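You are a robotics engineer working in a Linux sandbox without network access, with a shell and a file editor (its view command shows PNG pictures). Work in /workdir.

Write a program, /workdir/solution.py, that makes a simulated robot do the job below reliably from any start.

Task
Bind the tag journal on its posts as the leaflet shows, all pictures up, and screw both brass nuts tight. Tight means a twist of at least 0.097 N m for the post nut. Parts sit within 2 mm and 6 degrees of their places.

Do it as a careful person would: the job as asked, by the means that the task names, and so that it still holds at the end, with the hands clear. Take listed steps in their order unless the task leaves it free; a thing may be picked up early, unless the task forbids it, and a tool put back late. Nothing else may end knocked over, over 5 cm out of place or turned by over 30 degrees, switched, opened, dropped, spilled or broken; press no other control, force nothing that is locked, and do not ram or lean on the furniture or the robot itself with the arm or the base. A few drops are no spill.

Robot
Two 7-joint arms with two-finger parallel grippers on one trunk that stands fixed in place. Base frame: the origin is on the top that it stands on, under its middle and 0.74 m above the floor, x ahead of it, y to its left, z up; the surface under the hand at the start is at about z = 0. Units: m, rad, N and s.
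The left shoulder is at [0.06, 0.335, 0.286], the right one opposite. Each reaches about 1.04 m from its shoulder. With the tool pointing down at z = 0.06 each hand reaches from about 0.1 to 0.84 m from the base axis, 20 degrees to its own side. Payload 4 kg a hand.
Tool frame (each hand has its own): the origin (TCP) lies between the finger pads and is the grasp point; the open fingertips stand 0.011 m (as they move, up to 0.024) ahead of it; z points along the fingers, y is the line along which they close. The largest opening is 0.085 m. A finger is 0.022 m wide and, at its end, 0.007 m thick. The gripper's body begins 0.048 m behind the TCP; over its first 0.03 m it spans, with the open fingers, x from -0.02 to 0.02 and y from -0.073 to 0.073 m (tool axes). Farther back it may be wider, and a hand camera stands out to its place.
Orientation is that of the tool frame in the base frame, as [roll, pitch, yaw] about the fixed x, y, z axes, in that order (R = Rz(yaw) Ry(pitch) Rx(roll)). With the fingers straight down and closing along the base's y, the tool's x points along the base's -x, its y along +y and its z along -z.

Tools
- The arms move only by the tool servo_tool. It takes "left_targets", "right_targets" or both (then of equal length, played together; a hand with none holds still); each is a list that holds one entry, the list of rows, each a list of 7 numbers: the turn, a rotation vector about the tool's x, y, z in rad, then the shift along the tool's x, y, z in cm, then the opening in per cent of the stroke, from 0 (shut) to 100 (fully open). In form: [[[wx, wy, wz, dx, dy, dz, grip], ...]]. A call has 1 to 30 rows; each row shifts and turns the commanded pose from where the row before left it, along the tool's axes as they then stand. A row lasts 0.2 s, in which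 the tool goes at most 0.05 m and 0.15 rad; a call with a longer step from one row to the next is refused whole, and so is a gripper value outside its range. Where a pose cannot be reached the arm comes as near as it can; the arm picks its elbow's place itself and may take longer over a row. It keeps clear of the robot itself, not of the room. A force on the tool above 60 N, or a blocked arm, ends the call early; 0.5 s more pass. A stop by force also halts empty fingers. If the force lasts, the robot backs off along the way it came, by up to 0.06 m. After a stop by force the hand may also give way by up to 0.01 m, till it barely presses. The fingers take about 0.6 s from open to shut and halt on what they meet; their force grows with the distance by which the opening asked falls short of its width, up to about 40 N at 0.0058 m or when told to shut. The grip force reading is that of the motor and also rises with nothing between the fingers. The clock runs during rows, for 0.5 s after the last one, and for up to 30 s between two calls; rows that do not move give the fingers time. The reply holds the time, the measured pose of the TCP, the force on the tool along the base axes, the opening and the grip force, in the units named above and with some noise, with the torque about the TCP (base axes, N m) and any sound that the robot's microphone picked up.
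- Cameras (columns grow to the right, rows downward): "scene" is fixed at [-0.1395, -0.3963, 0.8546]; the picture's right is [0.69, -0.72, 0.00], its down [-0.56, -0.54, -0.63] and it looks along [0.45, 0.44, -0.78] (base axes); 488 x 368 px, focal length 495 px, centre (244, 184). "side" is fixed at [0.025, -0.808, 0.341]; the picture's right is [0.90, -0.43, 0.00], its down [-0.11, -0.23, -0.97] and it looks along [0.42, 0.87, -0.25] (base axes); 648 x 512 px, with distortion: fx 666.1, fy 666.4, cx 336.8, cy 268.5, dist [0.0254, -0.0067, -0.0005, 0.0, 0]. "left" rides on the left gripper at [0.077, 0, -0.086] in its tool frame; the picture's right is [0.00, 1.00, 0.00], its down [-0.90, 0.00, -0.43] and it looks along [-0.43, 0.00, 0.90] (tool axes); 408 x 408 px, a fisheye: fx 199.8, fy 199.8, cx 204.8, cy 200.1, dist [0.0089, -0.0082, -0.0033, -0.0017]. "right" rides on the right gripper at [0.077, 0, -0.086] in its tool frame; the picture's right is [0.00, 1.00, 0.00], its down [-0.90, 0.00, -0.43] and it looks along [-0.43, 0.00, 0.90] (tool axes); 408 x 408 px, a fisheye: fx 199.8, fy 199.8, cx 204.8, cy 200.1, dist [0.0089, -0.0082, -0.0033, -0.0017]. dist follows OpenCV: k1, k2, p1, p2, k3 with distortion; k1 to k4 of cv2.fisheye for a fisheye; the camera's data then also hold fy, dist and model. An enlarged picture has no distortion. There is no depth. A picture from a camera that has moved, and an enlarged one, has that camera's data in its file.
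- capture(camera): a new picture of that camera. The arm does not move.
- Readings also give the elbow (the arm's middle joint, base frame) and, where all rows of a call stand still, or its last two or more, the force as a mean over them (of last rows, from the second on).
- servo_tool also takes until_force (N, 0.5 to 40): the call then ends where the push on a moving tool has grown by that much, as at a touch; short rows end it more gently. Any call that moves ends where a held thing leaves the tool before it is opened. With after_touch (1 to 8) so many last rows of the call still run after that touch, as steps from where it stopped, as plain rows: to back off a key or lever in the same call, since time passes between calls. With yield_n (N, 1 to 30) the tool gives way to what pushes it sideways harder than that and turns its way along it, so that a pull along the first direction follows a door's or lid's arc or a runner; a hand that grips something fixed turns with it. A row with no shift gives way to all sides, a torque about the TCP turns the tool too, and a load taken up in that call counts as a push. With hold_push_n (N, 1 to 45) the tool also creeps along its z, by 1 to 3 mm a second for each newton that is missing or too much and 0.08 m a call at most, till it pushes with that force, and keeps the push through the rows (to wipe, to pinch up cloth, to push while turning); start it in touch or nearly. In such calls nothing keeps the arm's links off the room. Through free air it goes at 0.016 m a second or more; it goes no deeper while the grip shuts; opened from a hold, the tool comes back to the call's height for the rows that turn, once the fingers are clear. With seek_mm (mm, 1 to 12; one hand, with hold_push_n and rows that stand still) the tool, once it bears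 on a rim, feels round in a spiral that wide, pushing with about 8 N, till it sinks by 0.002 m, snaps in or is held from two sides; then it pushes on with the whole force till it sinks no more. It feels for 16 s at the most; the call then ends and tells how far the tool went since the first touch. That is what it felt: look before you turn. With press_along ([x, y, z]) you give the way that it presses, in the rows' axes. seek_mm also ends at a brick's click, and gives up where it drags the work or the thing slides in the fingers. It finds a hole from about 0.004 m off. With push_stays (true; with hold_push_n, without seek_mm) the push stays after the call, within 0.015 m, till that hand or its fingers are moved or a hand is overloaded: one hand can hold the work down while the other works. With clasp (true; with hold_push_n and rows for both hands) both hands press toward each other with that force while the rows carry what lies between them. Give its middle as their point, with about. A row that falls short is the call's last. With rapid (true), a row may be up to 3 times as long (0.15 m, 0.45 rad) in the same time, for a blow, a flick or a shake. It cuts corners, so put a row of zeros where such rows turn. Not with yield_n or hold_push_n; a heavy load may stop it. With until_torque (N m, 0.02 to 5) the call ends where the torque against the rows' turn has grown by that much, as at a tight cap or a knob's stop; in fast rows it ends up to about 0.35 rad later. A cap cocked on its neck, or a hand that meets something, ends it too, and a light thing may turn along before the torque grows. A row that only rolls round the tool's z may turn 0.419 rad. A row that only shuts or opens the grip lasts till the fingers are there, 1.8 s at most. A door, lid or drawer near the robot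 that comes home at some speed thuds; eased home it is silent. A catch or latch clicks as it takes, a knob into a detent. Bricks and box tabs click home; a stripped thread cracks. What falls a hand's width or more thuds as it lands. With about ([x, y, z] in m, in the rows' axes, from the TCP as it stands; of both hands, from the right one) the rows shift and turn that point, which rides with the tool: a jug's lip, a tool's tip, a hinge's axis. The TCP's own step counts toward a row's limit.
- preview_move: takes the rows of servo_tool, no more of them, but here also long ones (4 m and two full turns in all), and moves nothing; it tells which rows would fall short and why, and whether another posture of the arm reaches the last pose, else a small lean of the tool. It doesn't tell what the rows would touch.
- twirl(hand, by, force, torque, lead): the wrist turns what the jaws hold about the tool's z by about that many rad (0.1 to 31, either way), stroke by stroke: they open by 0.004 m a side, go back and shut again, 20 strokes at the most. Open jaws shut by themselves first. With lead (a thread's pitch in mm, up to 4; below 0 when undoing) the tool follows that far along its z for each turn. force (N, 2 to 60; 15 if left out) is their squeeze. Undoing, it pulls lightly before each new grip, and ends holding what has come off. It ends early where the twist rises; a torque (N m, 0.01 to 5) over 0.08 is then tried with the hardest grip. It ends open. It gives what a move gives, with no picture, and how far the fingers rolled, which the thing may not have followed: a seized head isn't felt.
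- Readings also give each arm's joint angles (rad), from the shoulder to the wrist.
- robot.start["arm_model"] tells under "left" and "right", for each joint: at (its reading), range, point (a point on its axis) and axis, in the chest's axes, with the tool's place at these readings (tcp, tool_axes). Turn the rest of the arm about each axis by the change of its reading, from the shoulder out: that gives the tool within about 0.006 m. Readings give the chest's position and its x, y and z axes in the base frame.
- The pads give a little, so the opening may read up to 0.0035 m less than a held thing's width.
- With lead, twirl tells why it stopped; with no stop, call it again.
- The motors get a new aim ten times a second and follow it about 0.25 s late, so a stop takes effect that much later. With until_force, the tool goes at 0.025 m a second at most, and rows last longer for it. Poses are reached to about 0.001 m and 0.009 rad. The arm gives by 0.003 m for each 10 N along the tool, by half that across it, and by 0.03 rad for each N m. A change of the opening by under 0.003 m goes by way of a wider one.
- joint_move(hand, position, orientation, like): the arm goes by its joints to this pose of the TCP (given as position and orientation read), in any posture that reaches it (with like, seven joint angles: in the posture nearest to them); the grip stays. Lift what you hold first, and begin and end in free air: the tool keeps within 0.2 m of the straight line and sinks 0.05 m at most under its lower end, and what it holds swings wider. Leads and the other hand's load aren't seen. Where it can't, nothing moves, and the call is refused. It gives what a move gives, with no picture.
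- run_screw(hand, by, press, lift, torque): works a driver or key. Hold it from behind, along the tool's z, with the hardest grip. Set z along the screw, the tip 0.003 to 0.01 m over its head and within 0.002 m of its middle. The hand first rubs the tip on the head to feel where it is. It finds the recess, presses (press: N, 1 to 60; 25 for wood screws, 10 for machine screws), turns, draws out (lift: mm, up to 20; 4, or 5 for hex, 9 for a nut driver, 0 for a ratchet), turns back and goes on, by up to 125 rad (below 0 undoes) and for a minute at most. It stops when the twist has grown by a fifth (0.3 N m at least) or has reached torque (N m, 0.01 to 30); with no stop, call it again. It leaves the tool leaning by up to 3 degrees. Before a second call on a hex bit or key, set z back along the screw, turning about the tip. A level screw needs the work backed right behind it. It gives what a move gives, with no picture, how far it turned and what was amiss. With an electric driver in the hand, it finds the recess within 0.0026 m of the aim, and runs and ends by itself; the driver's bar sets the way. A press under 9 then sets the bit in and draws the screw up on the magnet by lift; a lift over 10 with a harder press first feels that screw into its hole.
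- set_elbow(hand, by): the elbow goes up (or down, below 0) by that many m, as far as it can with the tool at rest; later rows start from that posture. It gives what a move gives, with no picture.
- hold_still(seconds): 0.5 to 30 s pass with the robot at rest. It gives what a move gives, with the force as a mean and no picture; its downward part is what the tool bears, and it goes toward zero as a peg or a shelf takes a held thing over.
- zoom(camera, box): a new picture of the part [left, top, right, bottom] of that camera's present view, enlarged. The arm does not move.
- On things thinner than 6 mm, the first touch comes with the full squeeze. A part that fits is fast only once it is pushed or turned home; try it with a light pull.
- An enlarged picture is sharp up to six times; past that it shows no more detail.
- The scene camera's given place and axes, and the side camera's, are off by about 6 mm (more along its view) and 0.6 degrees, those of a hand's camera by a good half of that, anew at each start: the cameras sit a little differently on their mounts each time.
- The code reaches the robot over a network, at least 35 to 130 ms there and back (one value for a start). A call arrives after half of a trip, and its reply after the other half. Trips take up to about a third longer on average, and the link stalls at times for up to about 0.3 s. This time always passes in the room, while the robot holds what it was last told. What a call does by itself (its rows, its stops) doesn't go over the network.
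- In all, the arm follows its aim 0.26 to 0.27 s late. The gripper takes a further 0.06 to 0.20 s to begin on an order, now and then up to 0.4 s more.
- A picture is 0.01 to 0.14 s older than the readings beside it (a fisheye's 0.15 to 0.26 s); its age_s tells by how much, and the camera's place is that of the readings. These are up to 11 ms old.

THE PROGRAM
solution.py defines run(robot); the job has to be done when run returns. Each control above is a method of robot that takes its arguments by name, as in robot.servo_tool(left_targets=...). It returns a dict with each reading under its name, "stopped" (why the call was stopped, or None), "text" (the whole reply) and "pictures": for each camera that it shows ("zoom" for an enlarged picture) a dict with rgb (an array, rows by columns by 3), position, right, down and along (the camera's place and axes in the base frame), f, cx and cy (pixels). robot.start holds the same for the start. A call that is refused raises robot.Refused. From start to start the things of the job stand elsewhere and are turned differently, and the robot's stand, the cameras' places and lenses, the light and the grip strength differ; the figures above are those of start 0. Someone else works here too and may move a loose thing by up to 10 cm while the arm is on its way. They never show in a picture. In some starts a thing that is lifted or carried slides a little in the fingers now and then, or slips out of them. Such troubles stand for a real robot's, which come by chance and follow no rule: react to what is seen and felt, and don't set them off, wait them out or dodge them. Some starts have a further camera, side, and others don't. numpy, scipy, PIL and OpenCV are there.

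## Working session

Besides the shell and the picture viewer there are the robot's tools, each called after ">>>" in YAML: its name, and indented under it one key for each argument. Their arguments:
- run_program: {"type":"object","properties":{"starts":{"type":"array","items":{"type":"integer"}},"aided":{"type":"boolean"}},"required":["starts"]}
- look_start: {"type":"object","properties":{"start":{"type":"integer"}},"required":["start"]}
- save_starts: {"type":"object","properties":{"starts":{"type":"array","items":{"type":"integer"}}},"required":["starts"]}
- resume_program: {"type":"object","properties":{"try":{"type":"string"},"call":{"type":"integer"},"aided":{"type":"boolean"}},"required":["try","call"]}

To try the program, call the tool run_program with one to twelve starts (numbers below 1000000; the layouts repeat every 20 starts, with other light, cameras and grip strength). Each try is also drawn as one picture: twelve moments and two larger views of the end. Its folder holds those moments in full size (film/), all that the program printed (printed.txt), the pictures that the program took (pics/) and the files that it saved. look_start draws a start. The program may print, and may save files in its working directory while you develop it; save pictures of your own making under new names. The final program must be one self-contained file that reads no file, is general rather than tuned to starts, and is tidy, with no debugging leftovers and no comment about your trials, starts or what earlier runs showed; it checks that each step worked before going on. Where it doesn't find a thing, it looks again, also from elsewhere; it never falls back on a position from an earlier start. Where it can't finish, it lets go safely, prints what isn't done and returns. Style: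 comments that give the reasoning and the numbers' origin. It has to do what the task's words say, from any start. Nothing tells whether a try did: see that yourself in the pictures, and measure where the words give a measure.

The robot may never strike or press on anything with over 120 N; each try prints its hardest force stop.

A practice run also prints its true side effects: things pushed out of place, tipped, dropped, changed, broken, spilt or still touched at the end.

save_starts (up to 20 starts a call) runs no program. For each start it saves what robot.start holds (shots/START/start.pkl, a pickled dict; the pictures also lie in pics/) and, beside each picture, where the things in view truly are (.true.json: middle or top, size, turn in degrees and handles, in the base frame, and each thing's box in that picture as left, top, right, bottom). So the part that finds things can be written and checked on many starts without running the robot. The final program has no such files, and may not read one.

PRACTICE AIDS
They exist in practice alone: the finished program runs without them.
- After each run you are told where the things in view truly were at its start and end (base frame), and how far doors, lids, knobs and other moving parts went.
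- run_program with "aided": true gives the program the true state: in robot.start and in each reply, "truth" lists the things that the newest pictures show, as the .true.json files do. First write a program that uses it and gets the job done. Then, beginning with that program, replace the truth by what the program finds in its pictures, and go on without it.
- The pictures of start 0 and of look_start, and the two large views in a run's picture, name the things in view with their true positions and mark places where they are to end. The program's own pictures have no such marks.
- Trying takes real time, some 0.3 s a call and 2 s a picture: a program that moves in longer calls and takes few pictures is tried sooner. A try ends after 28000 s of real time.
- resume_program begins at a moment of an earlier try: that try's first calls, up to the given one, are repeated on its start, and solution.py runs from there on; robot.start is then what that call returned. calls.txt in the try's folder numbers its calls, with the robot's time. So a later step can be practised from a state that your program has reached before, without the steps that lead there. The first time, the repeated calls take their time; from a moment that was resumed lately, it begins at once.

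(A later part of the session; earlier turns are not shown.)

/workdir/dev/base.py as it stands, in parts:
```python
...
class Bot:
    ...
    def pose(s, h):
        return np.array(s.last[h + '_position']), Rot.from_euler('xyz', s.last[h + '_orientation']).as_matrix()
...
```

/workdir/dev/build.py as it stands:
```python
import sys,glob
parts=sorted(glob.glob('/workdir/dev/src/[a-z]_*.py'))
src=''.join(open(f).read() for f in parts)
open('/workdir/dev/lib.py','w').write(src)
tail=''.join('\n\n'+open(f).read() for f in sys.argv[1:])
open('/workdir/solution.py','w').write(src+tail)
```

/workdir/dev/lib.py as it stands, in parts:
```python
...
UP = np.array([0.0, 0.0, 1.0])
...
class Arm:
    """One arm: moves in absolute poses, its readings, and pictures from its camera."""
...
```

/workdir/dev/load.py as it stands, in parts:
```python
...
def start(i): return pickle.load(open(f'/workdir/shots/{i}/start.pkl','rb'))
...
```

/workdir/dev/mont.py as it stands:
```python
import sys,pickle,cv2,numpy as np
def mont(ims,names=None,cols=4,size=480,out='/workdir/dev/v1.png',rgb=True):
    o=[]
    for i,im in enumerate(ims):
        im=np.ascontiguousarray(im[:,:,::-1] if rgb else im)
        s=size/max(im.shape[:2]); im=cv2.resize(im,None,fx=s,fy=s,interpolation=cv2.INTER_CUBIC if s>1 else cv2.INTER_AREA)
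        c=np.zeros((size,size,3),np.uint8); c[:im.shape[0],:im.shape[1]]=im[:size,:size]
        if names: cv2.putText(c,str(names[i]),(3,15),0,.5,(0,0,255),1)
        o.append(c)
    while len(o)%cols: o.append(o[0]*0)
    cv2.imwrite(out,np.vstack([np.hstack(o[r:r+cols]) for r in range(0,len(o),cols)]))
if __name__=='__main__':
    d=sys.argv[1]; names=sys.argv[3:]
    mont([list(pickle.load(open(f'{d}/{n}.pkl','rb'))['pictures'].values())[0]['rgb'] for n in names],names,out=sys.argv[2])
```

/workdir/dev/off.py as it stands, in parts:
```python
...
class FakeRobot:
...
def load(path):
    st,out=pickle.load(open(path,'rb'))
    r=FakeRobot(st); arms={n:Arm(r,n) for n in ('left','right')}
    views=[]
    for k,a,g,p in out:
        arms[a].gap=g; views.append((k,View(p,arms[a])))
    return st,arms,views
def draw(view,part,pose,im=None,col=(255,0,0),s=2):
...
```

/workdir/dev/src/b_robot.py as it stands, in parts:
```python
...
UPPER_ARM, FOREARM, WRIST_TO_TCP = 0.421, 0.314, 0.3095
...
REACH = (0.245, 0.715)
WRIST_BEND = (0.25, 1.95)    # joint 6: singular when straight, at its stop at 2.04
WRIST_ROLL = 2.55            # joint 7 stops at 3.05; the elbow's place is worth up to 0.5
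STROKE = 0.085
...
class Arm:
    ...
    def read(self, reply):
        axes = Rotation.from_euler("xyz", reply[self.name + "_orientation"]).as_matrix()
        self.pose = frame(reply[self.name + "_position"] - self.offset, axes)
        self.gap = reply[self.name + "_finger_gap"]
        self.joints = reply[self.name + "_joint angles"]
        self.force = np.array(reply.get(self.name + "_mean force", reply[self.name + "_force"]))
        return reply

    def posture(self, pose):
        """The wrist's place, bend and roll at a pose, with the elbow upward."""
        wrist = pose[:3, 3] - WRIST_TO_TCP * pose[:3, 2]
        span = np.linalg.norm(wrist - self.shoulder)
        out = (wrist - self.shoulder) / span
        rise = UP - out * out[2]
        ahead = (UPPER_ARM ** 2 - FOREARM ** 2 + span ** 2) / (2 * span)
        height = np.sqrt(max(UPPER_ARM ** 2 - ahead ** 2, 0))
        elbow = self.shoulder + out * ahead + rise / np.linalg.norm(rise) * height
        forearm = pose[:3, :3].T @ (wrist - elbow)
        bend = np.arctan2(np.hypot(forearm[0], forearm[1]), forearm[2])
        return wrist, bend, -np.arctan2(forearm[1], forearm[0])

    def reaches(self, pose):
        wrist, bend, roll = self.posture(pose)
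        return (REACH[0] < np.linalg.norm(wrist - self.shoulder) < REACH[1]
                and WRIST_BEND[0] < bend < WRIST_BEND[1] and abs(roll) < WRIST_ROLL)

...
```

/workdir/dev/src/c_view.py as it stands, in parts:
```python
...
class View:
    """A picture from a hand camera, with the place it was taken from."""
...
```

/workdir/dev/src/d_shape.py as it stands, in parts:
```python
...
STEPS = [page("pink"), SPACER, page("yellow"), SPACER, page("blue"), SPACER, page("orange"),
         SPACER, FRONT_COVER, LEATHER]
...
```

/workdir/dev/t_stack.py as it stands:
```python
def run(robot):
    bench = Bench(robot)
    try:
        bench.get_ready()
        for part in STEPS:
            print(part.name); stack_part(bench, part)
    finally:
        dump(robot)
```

View /workdir/start0/pics/000_scene.png

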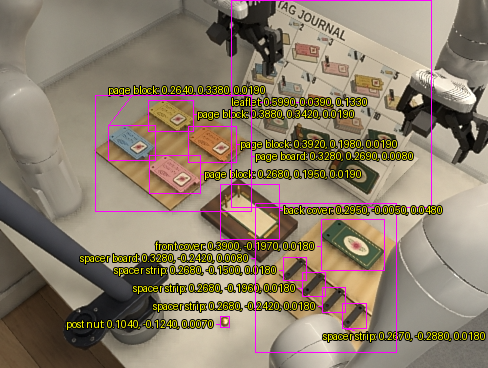

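```bash
cd /workdir/dev; cat o11.py o12.py off.py load.py; python3 - <<'E'
import pickle,numpy as np
s=pickle.load(open('/workdir/shots/0/start.pkl','rb'))
import pprint
np.set_printoptions(precision=4,suppress=True)
pprint.pprint(s['arm_model']['right'],width=200)
E
```

```text
from off import *
from load import start
for n in range(20):
    st=start(n); T=truth(n); b=Bench(FakeRobot(st))
    J=[t for t in T if t['name']=='back cover'][0]['centre']; b.jig=frame([J[0],J[1]+.046,.029],turn('z',-np.pi/2))
    for a in b.arms: a.jig=b.jig
    out=f'{n} {J[:2]} '
    for t in sorted(T,key=lambda t:(t['name'],t['centre'])):
        part={'page block':STEPS[0],'spacer strip':SPACER,'leather strip':LEATHER,'front cover':FRONT_COVER}.get(t['name'])
        if part is None: continue
        pose=frame([*t['centre'][:2],.016+part.thickness],turn('z',np.radians(t['yaw'])))@frame(-part.middle)
        try:
            a,g,i=plan(b,part,pose,b.arms); p=pose@g
            out+=f"{t['name'][0]}:{a.name[0]}{np.degrees(yaw_of(p)):.0f}/{np.arcsin(p[2,0]):.1f}/{i} "
        except Trouble as e: out+=f"{t['name'][0]}:NONE "
    print(out.replace('-0.0','0').replace('0.0/','0/'))
from off import *
from load import start
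for n,name,k in ((0,'spacer strip',0),(10,'page block',0),(3,'page block',0),(19,'page block',1),(14,'page block',1)):
    st=start(n); T=truth(n); b=Bench(FakeRobot(st))
    J=[t for t in T if t['name']=='back cover'][0]['centre']; b.jig=frame([J[0],J[1]+.046,.029],turn('z',-np.pi/2))
    for a in b.arms: a.jig=b.jig
    t=sorted([t for t in T if t['name']==name],key=lambda t:t['centre'])[k]
    part={'page block':STEPS[0],'spacer strip':SPACER}[name]
    pose=frame([*t['centre'][:2],.016+part.thickness],turn('z',np.radians(t['yaw'])))@frame(-part.middle)
    print(n,t['centre'],J)
    for a in b.arms:
        for c,g in grips(part):
            if name[0]=='s' and c>0: continue
            if name[0]=='p' and (abs(c%0.1-0.05)<.01)!=(a.name=='right'): continue
            o=[]
            for p in (pose@g,raised(pose@g),seats(b,a,part)[0]@g):
                w,bend,roll=a.posture(p); o.append(f'{np.linalg.norm(w-a.shoulder):.3f} {bend:.2f} {roll:5.2f}')
            print('  ',a.name,f'{np.degrees(yaw_of(pose@g)):4.0f} {np.arcsin((pose@g)[2,0]):4.1f}',' | '.join(o),f'room {b.clearance(pose@g,.066):.3f}')
import pickle,sys,time
import lib
from lib import *
from mont import mont
from load import truth
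class FakeRobot:
    def __init__(s,st): s.start=st
def load(path):
    st,out=pickle.load(open(path,'rb'))
    r=FakeRobot(st); arms={n:Arm(r,n) for n in ('left','right')}
    views=[]
    for k,a,g,p in out:
        arms[a].gap=g; views.append((k,View(p,arms[a])))
    return st,arms,views
def draw(view,part,pose,im=None,col=(255,0,0),s=2):
    if im is None: im=cv2.resize(view.lens['rgb'],None,fx=s,fy=s,interpolation=cv2.INTER_CUBIC)
    if part is JIG: pts=sides(*ENDPAPER.length,ENDPAPER.half_width,2*MM,2*MM)[:,:3]
    else: pts=contours(part,apply(inverse(pose),view.camera[:3,3]))[:,:3]
    P=apply(pose,pts); ok=view.shows(P)
    for p,o in zip(view.project(P),ok):
        if o: cv2.circle(im,tuple(np.round(((p+.5)*s-.5)*16).astype(int)),12,col,-1,cv2.LINE_AA,4)
    return im
import pickle, json, glob, numpy as np, cv2
def start(i): return pickle.load(open(f'/workdir/shots/{i}/start.pkl','rb'))
def truth(i):
    out={}
    for f in glob.glob(f'/workdir/shots/{i}/pics/*.true.json'):
        for t in json.load(open(f))['things']:
            out[(t['name'],tuple(t['centre']))]=t
    return list(out.values())
{'at': [-0.43598, 0.53407, -1.01159, 1.56364, 0.46478, 1.30254, 2.5035],
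 'axis': [[0.0, 0.0, 1.0], [0.4224, 0.9064, 0.0], [-0.4614, 0.215, -0.8607], [-0.4373, 0.7891, 0.4315], [-0.7752, -0.5739, 0.264], [-0.5952, 0.8036, -0.0008], [-0.0013, 0.0001, 1.0]],
 'point': [[0.06, -0.33, -0.1283], [0.0577, -0.3349, 0.0], [0.1521, -0.3859, 0.1811], [0.2464, -0.4261, 0.3649], [0.4052, -0.3014, 0.3127], [0.4872, -0.2405, 0.2847], [0.4873, -0.2404, 0.1173]],
 'range': [[-3.05433, 3.05433], [-2.19911, 2.19911], [-3.05433, 3.05433], [0.03491, 2.53073], [-3.05433, 3.05433], [-2.04204, 2.04204], [-3.05433, 3.05433]],
 'slides': [False, False, False, False, False, False, False],
 'tcp': [0.4875, -0.2404, -0.0248],
 'tool_axes': [[-1.0, 0.0006, -0.0013], [0.0006, 1.0, -0.0001], [0.0013, -0.0001, -1.0]]}
```

```bash
cd /workdir/dev; python3 - <<'E'
import re
p='src/b_robot.py'; s=open(p).read()
s=s.replace('''WRIST_BEND = (0.25, 1.95)    # joint 6: singular when straight, at its stop at 2.04
''','''WRIST_BEND = 1.95            # joint 6 stops at 2.04
''')
s=s.replace('''        forearm = pose[:3, :3].T @ (wrist - elbow)
        bend = np.arctan2(np.hypot(forearm[0], forearm[1]), forearm[2])
        return wrist, bend, -np.arctan2(forearm[1], forearm[0])
''','''        bend = np.arccos(np.clip(pose[:3, 2] @ (wrist - elbow) / FOREARM, -1, 1))
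        across = pose[:3, :3].T @ np.cross(UP, out)
        return wrist, bend, -np.arctan2(across[0], -across[1])
''')
s=s.replace("and WRIST_BEND[0] < bend < WRIST_BEND[1] and abs(roll)","and bend < WRIST_BEND and abs(roll)")
open(p,'w').write(s)
E
python3 build.py dbg.py t_stack.py; python3 o11.py
```

```text
0 [0.295, 005] f:l-90/0/0 l:l0/0/0 p:l-89/0.3/0 p:r91/0/0 p:l-89/0/0 p:l-89/0/0 s:l0/0/0 s:l0/0/0 s:r0/0/0 s:r0/0/0 
1 [0.245, 0.095] f:l-90/0/0 l:l0/0/0 p:r91/0.4/0 p:r91/0/0 p:l-89/0/0 p:l-89/0/0 s:l0/0/0 s:r0/0/0 s:l0/0/0 s:l0/0/0 
2 [0.245, 0.045] f:l-88/0/0 l:l2/0/0 p:r88/0/0 p:l-92/0.3/0 p:l-92/0/0 p:l-92/0/0 s:r2/0/0 s:r2/0/0 s:l2/0/0 s:l2/0/0 
3 [0.245, 0.195] f:r87/0/0 l:r-3/0/0 p:l-88/-0.2/0 p:r92/0.3/0 p:l-88/-0.2/0 p:l-88/-0.2/0 s:r-3/0/0 s:r-3/0/0 s:r-3/0/0 s:r-3/0/0 
4 [0.295, 005] f:l-90/0/0 l:r0/-0.1/0 p:r92/0/0 p:l-88/0/0 p:l-88/0/0 p:l-88/0/0 s:l0/0/0 s:l0/0/0 s:l0/0/0 s:r0/0/0 
5 [0.295, 0.095] f:l-90/0/0 l:l0/0/0 p:r89/0/0 p:l-91/0.1/0 p:l-91/0/0 p:l-91/0/0 s:r0/0/0 s:r0/0/0 s:l0/0/0 s:l0/0/0 
6 [0.295, 0.095] f:l-91/0/0 l:l-1/0/0 p:l-89/0/0 p:r91/0/0 p:l-89/0/0 p:l-89/0/0 s:r-1/0/0 s:r-1/0/0 s:l-1/0/0 s:l-1/0/0 
7 [0.245, 0.095] f:l-91/0/0 l:l-1/0/0 p:r90/0/0 p:r90/0.3/0 p:l-90/0/0 p:l-90/0/0 s:l-1/0/0 s:l-1/0/0 s:l-1/0/0 s:l-1/0/0 
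8 [0.295, 005] f:l-90/0/0 l:r0/-0.1/0 p:r91/0.1/0 p:l-89/0/0 p:l-89/0/0 p:l-89/0/0 s:l0/0/0 s:l0/0/0 s:r0/0/0 s:r0/0/0 
9 [0.245, 005] f:l-93/0/0 l:l-3/0.1/0 p:r94/0.1/0 p:r94/0/0 p:l-86/0/0 p:l-86/0/0 s:l-3/0/0 s:l-3/0/0 s:l-3/0/0 s:l-3/0/0 
10 [0.245, 0.045] f:l-90/0/0 l:l0/0/0 p:r95/0.3/0 p:r95/0/0 p:l-85/0/0 p:l-85/0/0 s:l0/0/0 s:l0/0/0 s:l0/0/0 s:r0/0/0 
11 [0.245, 0.145] f:l-90/0/0 l:l0/0/0 p:r90/0.1/0 p:NONE p:l-90/0/0 p:l-90/0/0 s:l0/0/0 s:l0/0/0 s:l0/0/0 s:l0/0/0 
12 [0.295, 0.045] f:l-90/0/0 l:l0/0/0 p:r89/0/0 p:l-91/0.2/0 p:l-91/0/0 p:l-91/0/0 s:l0/0/0 s:r0/0/0 s:r0/0/0 s:r0/0/0 
13 [0.295, 0.095] f:l-90/0/0 l:l0/0/0 p:r89/0/0 p:l-91/0.1/0 p:l-91/0/0 p:l-91/0/0 s:r0/0/0 s:r0/0/0 s:l0/0/0 s:l0/0/0 
14 [0.295, 0.195] f:l-90/0/0 l:l0/0/0 p:l-92/0.2/0 p:l-92/0/0 p:l-92/0/0 p:l-92/0/0 s:l0/0/0 s:l0/0/0 s:l0/0/0 s:l0/0/0 
15 [0.295, 0.095] f:l-90/0/0 l:l0/0/0 p:l-88/0.1/0 p:r92/0/0 p:l-88/0/0 p:l-88/0/0 s:r0/0/0 s:r0/0/0 s:l0/0/0 s:l0/0/0 
16 [0.295, 0.145] f:l-89/0/0 l:r1/0/0 p:l-93/0.3/0 p:l-93/0/0 p:l-93/0/0 p:l-93/0/0 s:l1/0/0 s:l1/0/0 s:l1/0/0 s:l1/0/0 
17 [0.295, 005] f:l-90/0/0 l:r0/-0.1/0 p:r94/0.1/0 p:l-86/0/0 p:l-86/0/0 p:l-86/0/0 s:l0/0/0 s:l0/0/0 s:r0/0/0 s:r0/0/0 
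18 [0.295, 0.095] f:l-90/0/0 l:l0/0/0 p:r90/0/0 p:l-90/0/0 p:l-90/0/0 p:l-90/0/0 s:r0/0/0 s:r0/0/0 s:l0/0/0 s:l0/0/0 
19 [0.245, 0.195] f:r90/0/0 l:r0/0/0 p:r89/0.2/0 p:NONE p:l-91/-0.2/0 p:l-91/-0.2/0 s:r0/0/0 s:r0/0/0 s:r0/0/0 s:r0/0/0 
```

>>> run_program:
  starts: [0]

```text
start 0: the program crashed; ended at 276 s after 117 calls; force stops 0; side effects: tj spacer is still touched; picture: runs/013_start0/film.png
truly, at the start (base frame, m): page block middle [0.268, 0.195, 0.019], turned -89.0 degrees; spacer strip middle [0.268, -0.15, 0.018], turned -90.0 degrees; page block middle [0.388, 0.342, 0.019], turned -89.0 degrees; spacer strip middle [0.268, -0.196, 0.018], turned -90.0 degrees; page block middle [0.264, 0.338, 0.019], turned -89.0 degrees; spacer strip middle [0.268, -0.242, 0.018], turned -90.0 degrees; page block middle [0.392, 0.198, 0.019], turned -89.0 degrees; spacer strip middle [0.267, -0.288, 0.018], turned -90.0 degrees; front cover middle [0.39, -0.197, 0.018], turned -90.0 degrees; leather strip middle [0.267, -0.334, 0.018], turned -90.0 degrees; post nut middle [0.104, -0.124, 0.007], turned -103.0 degrees; post nut middle [0.211, -0.244, 0.015], turned 148.0 degrees; leaflet middle [0.599, 0.039, 0.133], turned -91.0 degrees; spacer board middle [0.328, -0.242, 0.008], turned -90.0 degrees; back cover middle [0.295, -0.005, 0.048], turned -90.0 degrees; page board middle [0.328, 0.269, 0.008], turned -89.0 degrees
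truly, at the end (base frame, m): page block middle [0.295, -0.008, 0.032], turned -90.0 degrees; spacer strip middle [0.295, 0.042, 0.035], turned -90.0 degrees; page block middle [0.295, -0.008, 0.039], turned -90.0 degrees; spacer strip middle [0.268, -0.196, 0.018], turned -90.0 degrees; page block middle [0.264, 0.338, 0.019], turned -89.0 degrees; spacer strip middle [0.268, -0.259, 0.018], turned -89.0 degrees; page block middle [0.392, 0.198, 0.019], turned -89.0 degrees; spacer strip middle [0.267, -0.288, 0.018], turned -90.0 degrees; front cover middle [0.39, -0.198, 0.018], turned -90.0 degrees; leather strip middle [0.267, -0.334, 0.018], turned -90.0 degrees; post nut middle [0.104, -0.124, 0.007], turned -103.0 degrees; post nut middle [0.211, -0.244, 0.015], turned 148.0 degrees; spacer board middle [0.328, -0.242, 0.008], turned -90.0 degrees; binding jig middle [0.295, -0.005, 0.014], turned -90.0 degrees; back cover middle [0.295, -0.004, 0.048], turned -90.0 degrees; leaflet middle [0.599, 0.039, 0.133], turned -91.0 degrees
t {'until_force': 6} stop=None at [295.9, 31.7, 80.9] aim-err [0.3, 1.3, -0.4] goal [295.6, 30.4, 81.3] F [-0.1 -0.1 -0.2] gap 0.054
    left {'until_force': 6} stop=stopped in row 3 (left hand): the force on the tool changed by as much as was asked; the commanded pose now lies on the row's line, as far along as the tool got at [295.5, 32.0, 78.6] aim-err [-0.1, 1.6, 0.0] goal [295.6, 30.4, 53.3] F [-0.1 -0.9  0. ] gap 0.054
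    left {'until_force': 6} stop=stopped in row 3 (left hand): the force on the tool changed by as much as was asked; the commanded pose now lies on the row's line, as far along as the tool got at [295.4, 32.0, 78.5] aim-err [-0.2, 1.6, 0.0] goal [295.6, 30.4, 53.3] F [-0.7 -0.7  0.3] gap 0.054
    left {'until_force': 6} stop=stopped in row 2 (left hand): the force on the tool changed by as much as was asked; the commanded pose now lies on the row's line, as far along as the tool got at [295.4, 32.0, 78.5] aim-err [-0.2, 1.6, 0.0] goal [295.6, 30.4, 53.3] F [-1.3 -0.6 -0.2] gap 0.054
    gap asked 0.0640 got 0.064 F [-0.13 -0.04 -0.24]
  locate#18 left yellow page block q=0.82 [294.5, 41.7, 38.6] rpy [-0.2, 0.0, -89.1] | d [-1.0, -0.4, -0.4] rpy [-0.2, 0.0, 0.1]
spacer strip
  locate#19 left spacer strip q=0.80 [268.8, -242.7, 19.0] rpy [-1.0, -0.0, 90.8] | d [-0.3, -0.2, 0.0] rpy [-1.0, -0.0, 0.8]
    left {'until_force': 3} stop=None at [268.0, -243.3, 38.1] aim-err [-0.5, -0.6, -1.0] goal [268.5, -242.7, 39.1] F [-0.2 -0.5 -1.2] gap 0.0259
    left {} stop=None at [269.1, -245.0, 42.3] aim-err [0.6, -2.3, 2.7] goal [268.5, -242.7, 39.6] F [ 0.05 -0.24  2.86] gap 0.0
    gap asked 0.0000 got 0.0 F [ 0.05 -0.24  2.86]
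    left {} stop=None at [269.0, -243.8, 41.8] aim-err [0.5, -1.1, 2.2] goal [268.5, -242.7, 39.6] F [0.35 0.62 4.38] gap 0.0259
    gap asked 0.0260 got 0.0259 F [0.35 0.62 4.38]
Traceback (most recent call last):
  File "solution.py", line 1010, in run
    print(part.name); stack_part(bench, part)
                      ~~~~~~~~~~^^^^^^^^^^^^^
  File "solution.py", line 961, in stack_part
    close_on(arm, pose @ grip, grip_width(part))
    ~~~~~~~~^^^^^^^^^^^^^^^^^^^^^^^^^^^^^^^^^^^^
  File "solution.py", line 920, in close_on
    raise Trouble("the fingers missed")
<run_path>.Trouble: the fingers missed
```

```bash
cd /workdir; sed 's/stopped in row \([0-9]*\) .*tool got/STOP\1/' runs/013_start0/printed.txt | cut -c1-230 | head -70; cat runs/013_start0/calls.txt | tail -5 | cut -c1-200
```

```text
calibrate right 5 0.97 [-0.5, -0.3, -2.6, 0.2, -3.4, -10.2] [294.7, -51.1, 28.9] rpy [0.0, 0.0, 90.2]
calibrate left 5 0.99 [-0.9, -5.7, 4.8, -3.9, 5.9, -14.7] [296.2, -51.2, 28.0] rpy [0.0, 0.0, 90.8]
survey () leaflet [502.5, 39.3, -0.0] rpy [0.0, 0.0, 0.6]
pink page block
  locate#10 right pink page block q=0.99 [265.7, 244.1, 19.5] rpy [-0.2, -0.0, -88.4] | d [-2.0, -3.9, 0.5] rpy [-0.2, -0.0, 1.6]
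    right {'until_force': 3} stop=None at [265.9, 231.7, 30.2] aim-err [-0.2, -0.4, -1.6] goal [266.1, 232.1, 31.8] F [ 0.6 -0.4  0.1] gap 0.0663
    gap asked 0.0000 got 0.0542 F [-0.19 -0.15  0.16]
  locate#11 right pink page block q=0.89 [292.9, 39.7, 88.7] rpy [-0.5, -0.0, -89.0] | d [0.5, 0.0, 0.3] rpy [-0.4, 0.1, 0.4]
    right {'until_force': 6} stop=None at [294.1, 29.1, 79.5] aim-err [-0.1, -0.4, -1.3] goal [294.2, 29.5, 80.8] F [-0.3 -0.2  0.4] gap 0.0542
    right {'until_force': 6} stop=STOP9 at [295.3, 29.5, 50.1] aim-err [1.1, 0.0, 0.0] goal [294.2, 29.5, 45.8] F [-0.6 -0.1 -0.1] gap 0.0542
    gap asked 0.0640 got 0.0648 F [ 0.09  0.17 -0.11]
  locate#12 right pink page block q=0.93 [294.5, 41.5, 32.8] rpy [-0.2, 0.1, -89.6] | d [-0.6, 0.1, -0.1] rpy [-0.2, 0.1, 0.2]
spacer strip
  locate#13 right spacer strip q=0.77 [267.7, -150.2, 19.8] rpy [-0.6, 0.0, 90.1] | d [0.2, 0.9, 0.8] rpy [-0.6, 0.0, 0.1]
    right {'until_force': 3} stop=None at [267.0, -149.8, 39.8] aim-err [-0.5, 0.4, -0.1] goal [267.5, -150.2, 39.9] F [0.2 0.7 0.5] gap 0.0257
    gap asked 0.0000 got 0.014 F [-0.13  0.21 -0.15]
  locate#14 right spacer strip q=0.97 [295.1, 41.4, 88.0] rpy [-0.9, -0.3, 90.7] | d [-0.0, -0.9, 1.1] rpy [-0.7, -0.0, 0.4]
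    right {'until_force': 6} stop=None at [293.2, 41.4, 84.4] aim-err [-0.5, 0.4, -0.0] goal [293.7, 41.0, 84.4] F [1.1 0.2 0.4] gap 0.014
    right {'until_force': 6} stop=STOP2 at [293.4, 41.5, 83.9] aim-err [-0.3, 0.5, 0.0] goal [293.7, 41.0, 53.4] F [ 0.1 -1.   0.2] gap 0.014
    right {'until_force': 6} stop=STOP2 at [293.6, 41.7, 83.8] aim-err [-0.1, 0.7, 0.0] goal [293.7, 41.0, 53.4] F [-0.8 -1.   0.1] gap 0.014
    right {'until_force': 6} stop=STOP3 at [293.8, 41.9, 83.6] aim-err [0.1, 0.9, 0.0] goal [293.7, 41.0, 53.4] F [ 0.2 -0.7  0.8] gap 0.014
    gap asked 0.0240 got 0.0237 F [-0.06  0.1   0.12]
  locate#15 right spacer strip q=0.84 [293.1, 41.7, 33.9] rpy [-1.6, -1.9, -89.4] | d [-0.8, -1.3, -2.0] rpy [-1.6, -1.9, 0.4]
yellow page block
  locate#16 left yellow page block q=0.96 [386.1, 390.9, 18.9] rpy [-0.0, -0.1, -87.7] | d [-0.8, -1.6, -0.1] rpy [-0.0, -0.1, 2.3]
    left {'until_force': 3} stop=None at [386.9, 379.9, 29.5] aim-err [0.3, 0.9, -1.6] goal [386.6, 378.9, 31.1] F [ 0.1 -0.1 -0.2] gap 0.0663
    gap asked 0.0000 got 0.054 F [0.03 0.16 0.21]
  locate#17 left yellow page block q=0.77 [294.5, 40.7, 87.6] rpy [0.2, 3.6, -88.3] | d [0.5, -0.7, -0.3] rpy [0.1, 4.0, 0.9]
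    left {'until_force': 6} stop=None at [295.9, 31.7, 80.9] aim-err [0.3, 1.3, -0.4] goal [295.6, 30.4, 81.3] F [-0.1 -0.1 -0.2] gap 0.054
    left {'until_force': 6} stop=STOP3 at [295.5, 32.0, 78.6] aim-err [-0.1, 1.6, 0.0] goal [295.6, 30.4, 53.3] F [-0.1 -0.9  0. ] gap 0.054
    left {'until_force': 6} stop=STOP3 at [295.4, 32.0, 78.5] aim-err [-0.2, 1.6, 0.0] goal [295.6, 30.4, 53.3] F [-0.7 -0.7  0.3] gap 0.054
    left {'until_force': 6} stop=STOP2 at [295.4, 32.0, 78.5] aim-err [-0.2, 1.6, 0.0] goal [295.6, 30.4, 53.3] F [-1.3 -0.6 -0.2] gap 0.054
    gap asked 0.0640 got 0.064 F [-0.13 -0.04 -0.24]
  locate#18 left yellow page block q=0.82 [294.5, 41.7, 38.6] rpy [-0.2, 0.0, -89.1] | d [-1.0, -0.4, -0.4] rpy [-0.2, 0.0, 0.1]
spacer strip
  locate#19 left spacer strip q=0.80 [268.8, -242.7, 19.0] rpy [-1.0, -0.0, 90.8] | d [-0.3, -0.2, 0.0] rpy [-1.0, -0.0, 0.8]
    left {'until_force': 3} stop=None at [268.0, -243.3, 38.1] aim-err [-0.5, -0.6, -1.0] goal [268.5, -242.7, 39.1] F [-0.2 -0.5 -1.2] gap 0.0259
    left {} stop=None at [269.1, -245.0, 42.3] aim-err [0.6, -2.3, 2.7] goal [268.5, -242.7, 39.6] F [ 0.05 -0.24  2.86] gap 0.0
    gap asked 0.0000 got 0.0 F [ 0.05 -0.24  2.86]
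    left {} stop=None at [269.0, -243.8, 41.8] aim-err [0.5, -1.1, 2.2] goal [268.5, -242.7, 39.6] F [0.35 0.62 4.38] gap 0.0259
    gap asked 0.0260 got 0.0259 F [0.35 0.62 4.38]
Traceback (most recent call last):
  File "solution.py", line 1010, in run
    print(part.name); stack_part(bench, part)
                      ~~~~~~~~~~^^^^^^^^^^^^^
  File "solution.py", line 961, in stack_part
    close_on(arm, pose @ grip, grip_width(part))
    ~~~~~~~~^^^^^^^^^^^^^^^^^^^^^^^^^^^^^^^^^^^^
  File "solution.py", line 920, in close_on
    raise Trouble("the fingers missed")
<run_path>.Trouble: the fingers missed
113 269.0 s servo_tool
114 271.0 s servo_tool
115 272.8 s servo_tool
116 274.3 s servo_tool
117 275.9 s servo_tool
```

View /workdir/runs/013_start0/film.png

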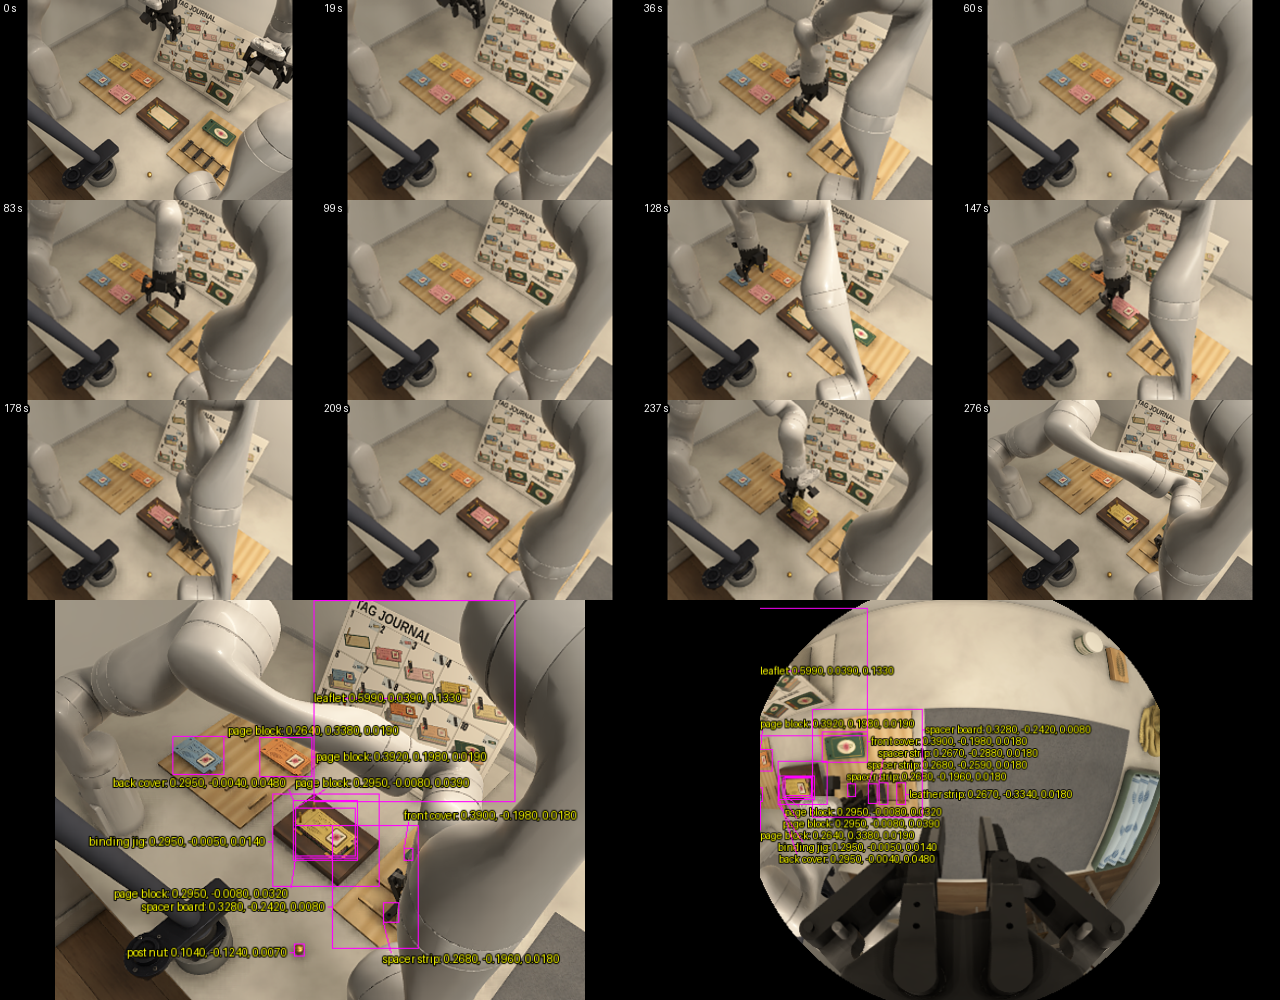

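```bash
cd /workdir/dev; ls ../runs/013_start0/ ../runs/013_start0/pics | head -50; cat mont.py; cat > v.py <<'E'
import sys
from off import *
def log(run):
    st,L=pickle.load(open(f'/workdir/runs/{run}/log.pkl','rb'))
    r=FakeRobot(st); arms={n:Arm(r,n) for n in ('left','right')}
    for e in L:
        a=Arm(r,e['arm']); a.gap=e['gap']; a.mount=e['mount']; a.white=e['white']; e['view']=View(e['lens'],a)
    return st,L
PARTS={p.name:p for p in STEPS}
if __name__=='__main__':
    st,L=log(sys.argv[1]); ims=[]
    for k in map(int,sys.argv[2:]):
        e=L[k]; v=e['view']
        im=draw(v,PARTS[e['part']],e['pose'],s=2) if e['kind']=='locate' else v.lens['rgb']
        s=520/max(im.shape[:2]); ims.append(cv2.resize(im,None,fx=s,fy=s,interpolation=cv2.INTER_AREA))
    W=3 if len(ims)>4 else 2
    rows=[]
    for i in range(0,len(ims),W):
        row=np.zeros((max(m.shape[0] for m in ims[i:i+W]),520*W,3),np.uint8)
        for j,m in enumerate(ims[i:i+W]): row[:m.shape[0],520*j:520*j+m.shape[1]]=m
        rows.append(row)
    cv2.imwrite('v1.png',np.vstack(rows)[...,::-1])
E
python3 v.py 013_start0 11 12 14 15 17 19
```

```text
../runs/013_start0/:
calls.txt
film
film.png
log.pkl
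pics
printed.txt
solution.py

../runs/013_start0/pics:
000_left.json
000_left.png
000_right.json
000_right.png
000_scene.json
000_scene.png
000_side.json
000_side.png
014_zoom.json
014_zoom.png
016_zoom.json
016_zoom.png
019_zoom.json
019_zoom.png
021_zoom.json
021_zoom.png
024_zoom.json
024_zoom.png
029_zoom.json
029_zoom.png
031_zoom.json
031_zoom.png
034_zoom.json
034_zoom.png
036_zoom.json
036_zoom.png
039_zoom.json
039_zoom.png
043_zoom.json
043_zoom.png
044_zoom.json
044_zoom.png
046_zoom.json
046_zoom.png
047_zoom.json
047_zoom.png
053_zoom.json
053_zoom.png
054_zoom.json
054_zoom.png
import sys,pickle,cv2,numpy as np
def mont(ims,names=None,cols=4,size=480,out='/workdir/dev/v1.png',rgb=True):
    o=[]
    for i,im in enumerate(ims):
        im=np.ascontiguousarray(im[:,:,::-1] if rgb else im)
        s=size/max(im.shape[:2]); im=cv2.resize(im,None,fx=s,fy=s,interpolation=cv2.INTER_CUBIC if s>1 else cv2.INTER_AREA)
        c=np.zeros((size,size,3),np.uint8); c[:im.shape[0],:im.shape[1]]=im[:size,:size]
        if names: cv2.putText(c,str(names[i]),(3,15),0,.5,(0,0,255),1)
        o.append(c)
    while len(o)%cols: o.append(o[0]*0)
    cv2.imwrite(out,np.vstack([np.hstack(o[r:r+cols]) for r in range(0,len(o),cols)]))
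if __name__=='__main__':
    d=sys.argv[1]; names=sys.argv[3:]
    mont([list(pickle.load(open(f'{d}/{n}.pkl','rb'))['pictures'].values())[0]['rgb'] for n in names],names,out=sys.argv[2])
```

View /workdir/dev/v1.png

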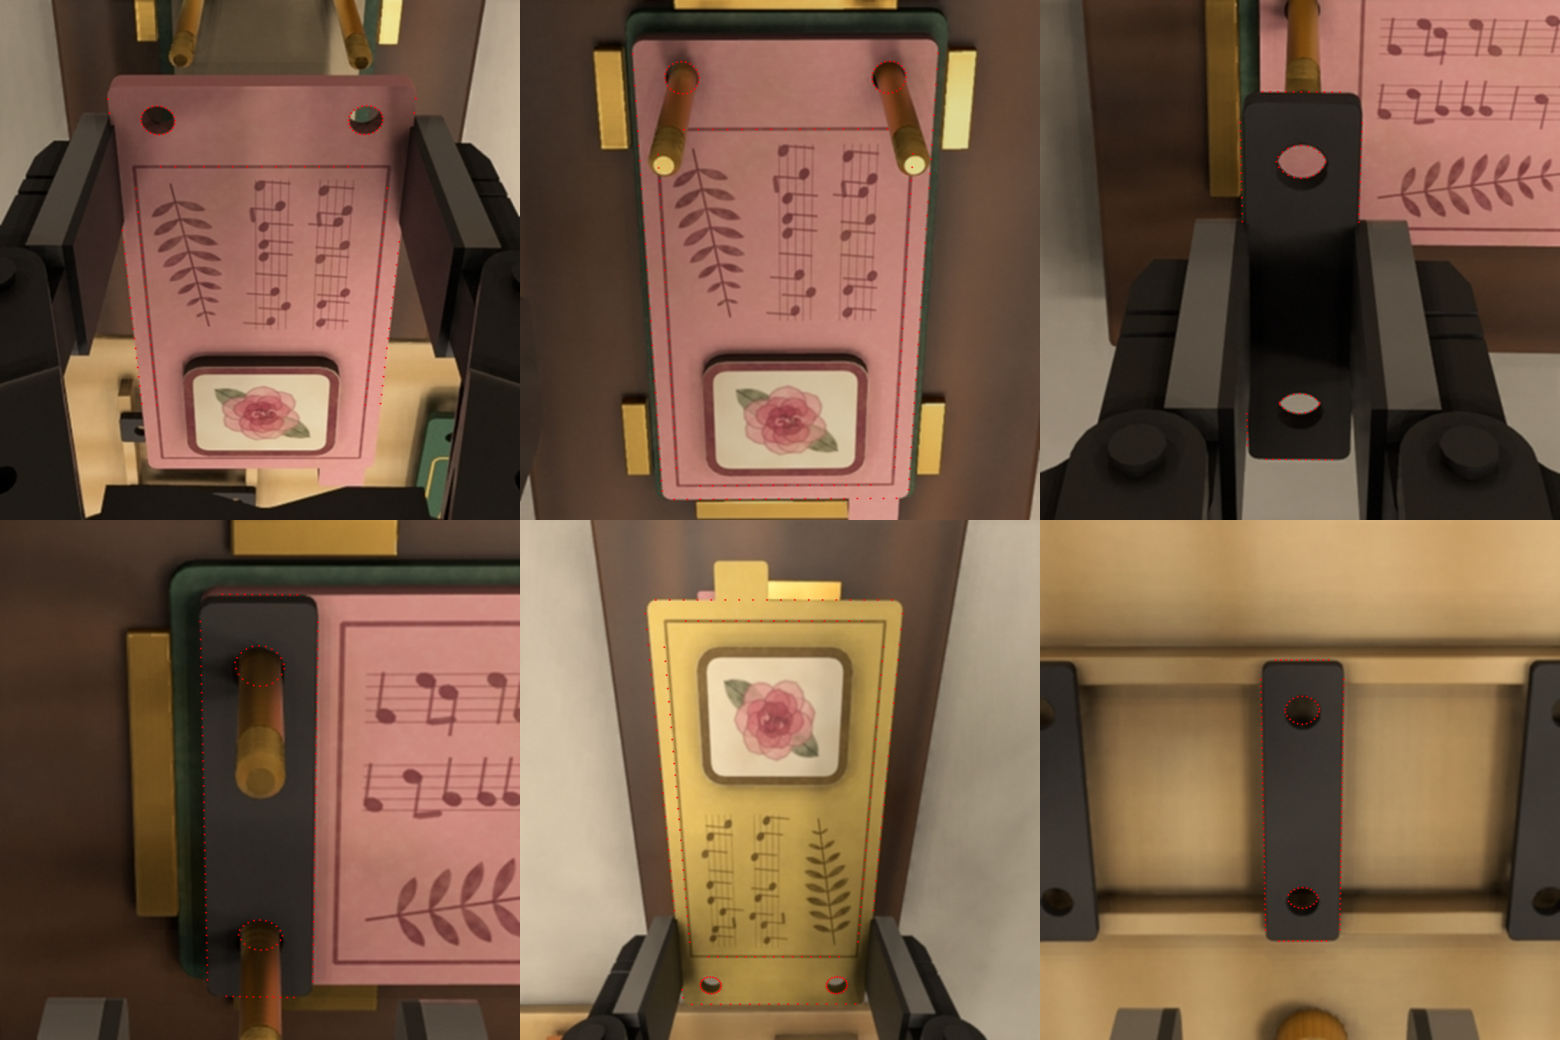

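```bash
cd /workdir; sed -n '58,118p' runs/013_start0/calls.txt | awk '{printf "%s:%s:%s  ", $1,$2,$4} END {print ""}'; cat dev/base.py | head -60; python3 - <<'E'
import pickle
s=pickle.load(open('/workdir/shots/0/start.pkl','rb')); print(list(s.keys()))
E
```

```text
58:149.5:servo_tool  59:152.3:servo_tool  60:154.8:servo_tool  61:155.5:servo_tool  62:156.9:servo_tool  63:160.1:servo_tool  64:160.1:zoom  65:168.1:servo_tool  66:168.1:zoom  67:170.3:servo_tool  68:172.8:servo_tool  69:174.6:servo_tool  70:176.6:servo_tool  71:178.4:servo_tool  72:179.9:servo_tool  73:185.7:servo_tool  74:185.8:zoom  75:187.9:servo_tool  76:190.7:servo_tool  77:191.7:servo_tool  78:192.7:servo_tool  79:193.8:servo_tool  80:194.5:servo_tool  81:195.9:servo_tool  82:198.3:servo_tool  83:198.3:zoom  84:208.6:servo_tool  85:209.3:servo_tool  86:211.4:joint_move  87:217.4:servo_tool  88:217.4:zoom  89:219.6:servo_tool  90:222.2:servo_tool  91:223.9:servo_tool  92:226.1:servo_tool  93:227.9:servo_tool  94:230.0:servo_tool  95:236.6:servo_tool  96:237.8:servo_tool  97:237.8:zoom  98:240.0:servo_tool  99:241.7:servo_tool  100:243.5:servo_tool  101:246.3:servo_tool  102:247.3:servo_tool  103:248.5:servo_tool  104:249.4:servo_tool  105:250.2:servo_tool  106:251.6:servo_tool  107:254.2:servo_tool  108:254.2:zoom  109:262.5:servo_tool  110:262.5:zoom  111:264.7:servo_tool  112:267.2:servo_tool  113:269.0:servo_tool  114:271.0:servo_tool  115:272.8:servo_tool  116:274.3:servo_tool  117:275.9:servo_tool  
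import numpy as np, cv2, pickle
from scipy.spatial.transform import Rotation as Rot

def down(yaw=0.0, lean=0.0):
    R = np.diag([-1.0, 1.0, -1.0])
    return Rot.from_euler('z', yaw).as_matrix() @ R @ Rot.from_euler('y', lean).as_matrix()

class Bot:
    def __init__(s, robot):
        s.r = robot; s.last = dict(robot.start); s.grip = {'left': 100., 'right': 100.}; s.n = 0
    def take(s, rep):
        s.last.update({k: v for k, v in rep.items()})
        return rep
    def pose(s, h):
        return np.array(s.last[h + '_position']), Rot.from_euler('xyz', s.last[h + '_orientation']).as_matrix()
    def rows(s, h, p, R, grip, step=0.045, turn=0.14):
        p0, R0 = s.pose(h)
        w = Rot.from_matrix(R0.T @ R).as_rotvec()
        n = int(max(1, np.ceil(np.linalg.norm(p - p0) / step), np.ceil(np.linalg.norm(w) / turn)))
        out = []
        for i in range(n):
            Ri = R0 @ Rot.from_rotvec(w * i / n).as_matrix()
            out.append([*(w / n), *(Ri.T @ (p - p0) / n * 100), grip])
        return [[float(x) for x in r] for r in out]
    def move(s, h, p, R=None, grip=None, step=0.045, **kw):
        if R is None: R = s.pose(h)[1]
        if grip is not None: s.grip[h] = grip
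        rows = s.rows(h, np.array(p, float), R, s.grip[h], step)
        for i in range(0, len(rows), 30):
            rep = s.take(s.r.servo_tool(**{h + '_targets': [rows[i:i + 30]]}, **kw))
            if rep['stopped']: print('STOP', rep['stopped']); break
        return rep
    def keep(s, name, rep):
        pickle.dump(rep, open(f'{name}.pkl', 'wb'))
        return rep
    def zoom(s, cam, box, name):
        return s.keep(name, s.take(s.r.zoom(camera=cam, box=box)))
    def cap(s, cam, name):
        return s.keep(name, s.take(s.r.capture(camera=cam)))
['stopped', 'text', 'time', 'left_position', 'left_orientation', 'left_force', 'left_moment', 'left_finger_gap', 'left_finger_force', 'left_joint angles', 'left_elbow', 'right_position', 'right_orientation', 'right_force', 'right_moment', 'right_finger_gap', 'right_finger_force', 'right_joint angles', 'right_elbow', 'chest position', 'chest axes', 'pictures', 'arm_model']
```

```bash
cd /workdir; cat > solution.py <<'E'
import numpy as np
from scipy.spatial.transform import Rotation as Rot
def run(robot):
    h='right'; g=0.0
    def show(t,r):
        print(t, r['time'], np.round(np.array(r[h+'_position'])*1e3,1), np.round(np.array(r[h+'_orientation']),3), 'F',r.get(h+'_mean force',r[h+'_force']), 'M',r[h+'_moment'], r[h+'_finger_gap'], (r['stopped'] or '')[:18])
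    def go(d,n=1,rest=3,**k):
        r=robot.servo_tool(right_targets=[[[0,0,0,d[0]/10/n,d[1]/10/n,d[2]/10/n,g]]*n+[[0,0,0,0,0,0,g]]*rest],**k); show(d,r); return r
    show('start',robot.start)
    show('hold',robot.hold_still(seconds=1))
    for i in range(5): go([0,0,0.5])
    for i in range(3): go([0,0,1])
    for d in ([0,.3,0],[0,.3,0],[0,-.6,0],[0,-.3,0],[0,-.3,0],[0,.6,0],[.3,0,0],[.3,0,0],[-.6,0,0],[-.3,0,0],[-.3,0,0]): go(d)
E
```

```text
(no output)
```

>>> resume_program:
  try: "013_start0"
  call: 76

```text
start 0: the program ran to its end; ended at 218 s after 20 calls; force stops 0; side effects: tj spacer is still touched; picture: runs/014_start0/film.png
truly, at the start (base frame, m): page block middle [0.268, 0.195, 0.019], turned -89.0 degrees; spacer strip middle [0.268, -0.15, 0.018], turned -90.0 degrees; page block middle [0.388, 0.342, 0.019], turned -89.0 degrees; spacer strip middle [0.268, -0.196, 0.018], turned -90.0 degrees; page block middle [0.264, 0.338, 0.019], turned -89.0 degrees; spacer strip middle [0.268, -0.242, 0.018], turned -90.0 degrees; page block middle [0.392, 0.198, 0.019], turned -89.0 degrees; spacer strip middle [0.267, -0.288, 0.018], turned -90.0 degrees; front cover middle [0.39, -0.197, 0.018], turned -90.0 degrees; leather strip middle [0.267, -0.334, 0.018], turned -90.0 degrees; post nut middle [0.104, -0.124, 0.007], turned -103.0 degrees; post nut middle [0.211, -0.244, 0.015], turned 148.0 degrees; leaflet middle [0.599, 0.039, 0.133], turned -91.0 degrees; spacer board middle [0.328, -0.242, 0.008], turned -90.0 degrees; back cover middle [0.295, -0.005, 0.048], turned -90.0 degrees; page board middle [0.328, 0.269, 0.008], turned -89.0 degrees
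truly, at the end (base frame, m): page block middle [0.295, -0.008, 0.032], turned -90.0 degrees; spacer strip middle [0.294, 0.042, 0.061], turned -90.0 degrees; page block middle [0.388, 0.342, 0.019], turned -89.0 degrees; spacer strip middle [0.268, -0.196, 0.018], turned -90.0 degrees; page block middle [0.264, 0.338, 0.019], turned -89.0 degrees; spacer strip middle [0.268, -0.242, 0.018], turned -90.0 degrees; page block middle [0.392, 0.198, 0.019], turned -89.0 degrees; spacer strip middle [0.267, -0.288, 0.018], turned -90.0 degrees; front cover middle [0.39, -0.197, 0.018], turned -90.0 degrees; leather strip middle [0.267, -0.334, 0.018], turned -90.0 degrees; post nut middle [0.104, -0.124, 0.007], turned -103.0 degrees; post nut middle [0.211, -0.244, 0.015], turned 148.0 degrees; back cover middle [0.295, -0.004, 0.047], turned -90.0 degrees; binding jig middle [0.295, -0.005, 0.014], turned -90.0 degrees; page board middle [0.328, 0.269, 0.008], turned -89.0 degrees; leaflet middle [0.599, 0.039, 0.133], turned -91.0 degrees
02 -3.00e-03] F [1.5, 0.0, 1.2] M [-0.02, -0.08, -0.01] 0.0139 
hold 192.2 [293.3  41.5  83.9] [-3.14e+00  1.20e-02 -3.00e-03] F [1.1, -0.1, 0.31] M [0.01, -0.06, 0.0] 0.0139 
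[0, 0, 0.5] 193.6 [293.5  41.5  83.4] [-3.14e+00  1.20e-02 -3.00e-03] F [1.26, 0.03, 1.19] M [0.0, -0.06, -0.02] 0.0139 
[0, 0, 0.5] 194.9 [293.5  41.5  83.4] [-3.14e+00  1.20e-02 -3.00e-03] F [0.83, -0.14, 1.25] M [-0.02, -0.06, 0.04] 0.0139 
[0, 0, 0.5] 196.3 [293.6  41.8  83.1] [-3.14e+00  1.20e-02 -3.00e-03] F [0.52, -0.44, 2.58] M [-0.01, -0.08, 0.01] 0.0139 
[0, 0, 0.5] 197.7 [293.6  41.9  83. ] [-3.14e+00  1.00e-02 -3.00e-03] F [0.16, -0.56, 4.26] M [0.01, -0.1, -0.04] 0.0139 
[0, 0, 0.5] 199.1 [293.6  42.   83. ] [-3.14e+00  1.00e-02 -3.00e-03] F [0.12, -0.43, 4.68] M [0.0, -0.11, -0.02] 0.0139 
[0, 0, 1] 200.4 [293.5  42.   82.9] [-3.138e+00  7.000e-03 -3.000e-03] F [0.74, 0.07, 6.08] M [0.0, -0.16, 0.0] 0.0139 
[0, 0, 1] 201.8 [293.5  42.1  82.8] [-3.138e+00  7.000e-03 -3.000e-03] F [0.21, -0.66, 8.0] M [-0.02, -0.17, 0.03] 0.0139 
[0, 0, 1] 203.2 [293.6  42.2  82.7] [-3.138  0.005 -0.004] F [-0.16, -1.19, 10.34] M [-0.01, -0.24, 0.0] 0.0139 
[0, 0.3, 0] 204.6 [293.6  42.2  82.6] [-3.138  0.005 -0.004] F [-0.24, -0.8, 10.2] M [-0.06, -0.22, 0.03] 0.0139 
[0, 0.3, 0] 205.9 [293.7  42.3  82.6] [-3.138  0.005 -0.004] F [-0.02, -0.75, 9.84] M [-0.04, -0.23, 0.0] 0.0139 
[0, -0.6, 0] 207.3 [293.7  41.9  82.4] [-3.138  0.005 -0.004] F [-0.3, -1.33, 10.23] M [-0.06, -0.19, -0.01] 0.0139 
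[0, -0.3, 0] 208.7 [293.9  42.1  82.4] [-3.14e+00  7.00e-03 -3.00e-03] F [-1.05, -2.12, 10.7] M [-0.04, -0.22, -0.02] 0.0139 
[0, -0.3, 0] 210.1 [294.1  42.2  82.3] [-3.14e+00  7.00e-03 -3.00e-03] F [-0.85, -2.02, 10.66] M [-0.05, -0.18, 0.01] 0.0139 
[0, 0.6, 0] 211.4 [294.1  42.2  82.3] [-3.138e+00  7.000e-03 -3.000e-03] F [-0.02, -1.17, 10.49] M [-0.04, -0.18, 0.03] 0.0139 
[0.3, 0, 0] 212.8 [294.1  42.2  82.3] [-3.138e+00  7.000e-03 -3.000e-03] F [0.01, -1.13, 10.52] M [0.0, -0.12, 0.02] 0.0139 
[0.3, 0, 0] 214.2 [294.1  42.2  82.3] [-3.138e+00  7.000e-03 -3.000e-03] F [-0.12, -1.35, 10.45] M [-0.05, -0.18, 0.02] 0.0139 
[-0.6, 0, 0] 215.6 [294.1  42.2  82.4] [-3.138e+00  7.000e-03 -3.000e-03] F [0.42, -0.76, 8.69] M [-0.03, -0.12, 0.0] 0.0139 
[-0.3, 0, 0] 216.9 [294.1  42.2  82.4] [-3.138e+00  7.000e-03 -3.000e-03] F [0.29, -0.74, 8.48] M [-0.03, -0.17, -0.01] 0.0139 
[-0.3, 0, 0] 218.3 [294.1  42.2  82.4] [-3.138e+00  7.000e-03 -3.000e-03] F [0.04, -0.9, 8.36] M [-0.01, -0.18, 0.0] 0.0139
```

```bash
cd /workdir; cat > solution.py <<'E'
import numpy as np
from scipy.spatial.transform import Rotation as Rot
np.set_printoptions(suppress=True)
def run(robot):
    h='right' if robot.start['right_finger_gap']<.06 else 'left'; g=0.0
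    def show(t,r):
        print(t, r['time'], np.round(np.array(r[h+'_position'])*1e3,1), np.round(np.array(r[h+'_orientation']),3), 'F',r.get(h+'_mean force',r[h+'_force']), 'M',r[h+'_moment'], r[h+'_finger_gap'], (r['stopped'] or ''))
    def go(d,n=1,rest=3,**k):
        r=robot.servo_tool(**{h+'_targets':[[[0,0,0,d[0]/10/n,d[1]/10/n,d[2]/10/n,g]]*n+[[0,0,0,0,0,0,g]]*rest]},**k); show(d,r); return r
    show('start',robot.start)
    r=go([0,0,0],hold_push_n=6,seek_mm=2); print(r['text'])
    show('hold',robot.hold_still(seconds=1))
E
```

```text
(no output)
```

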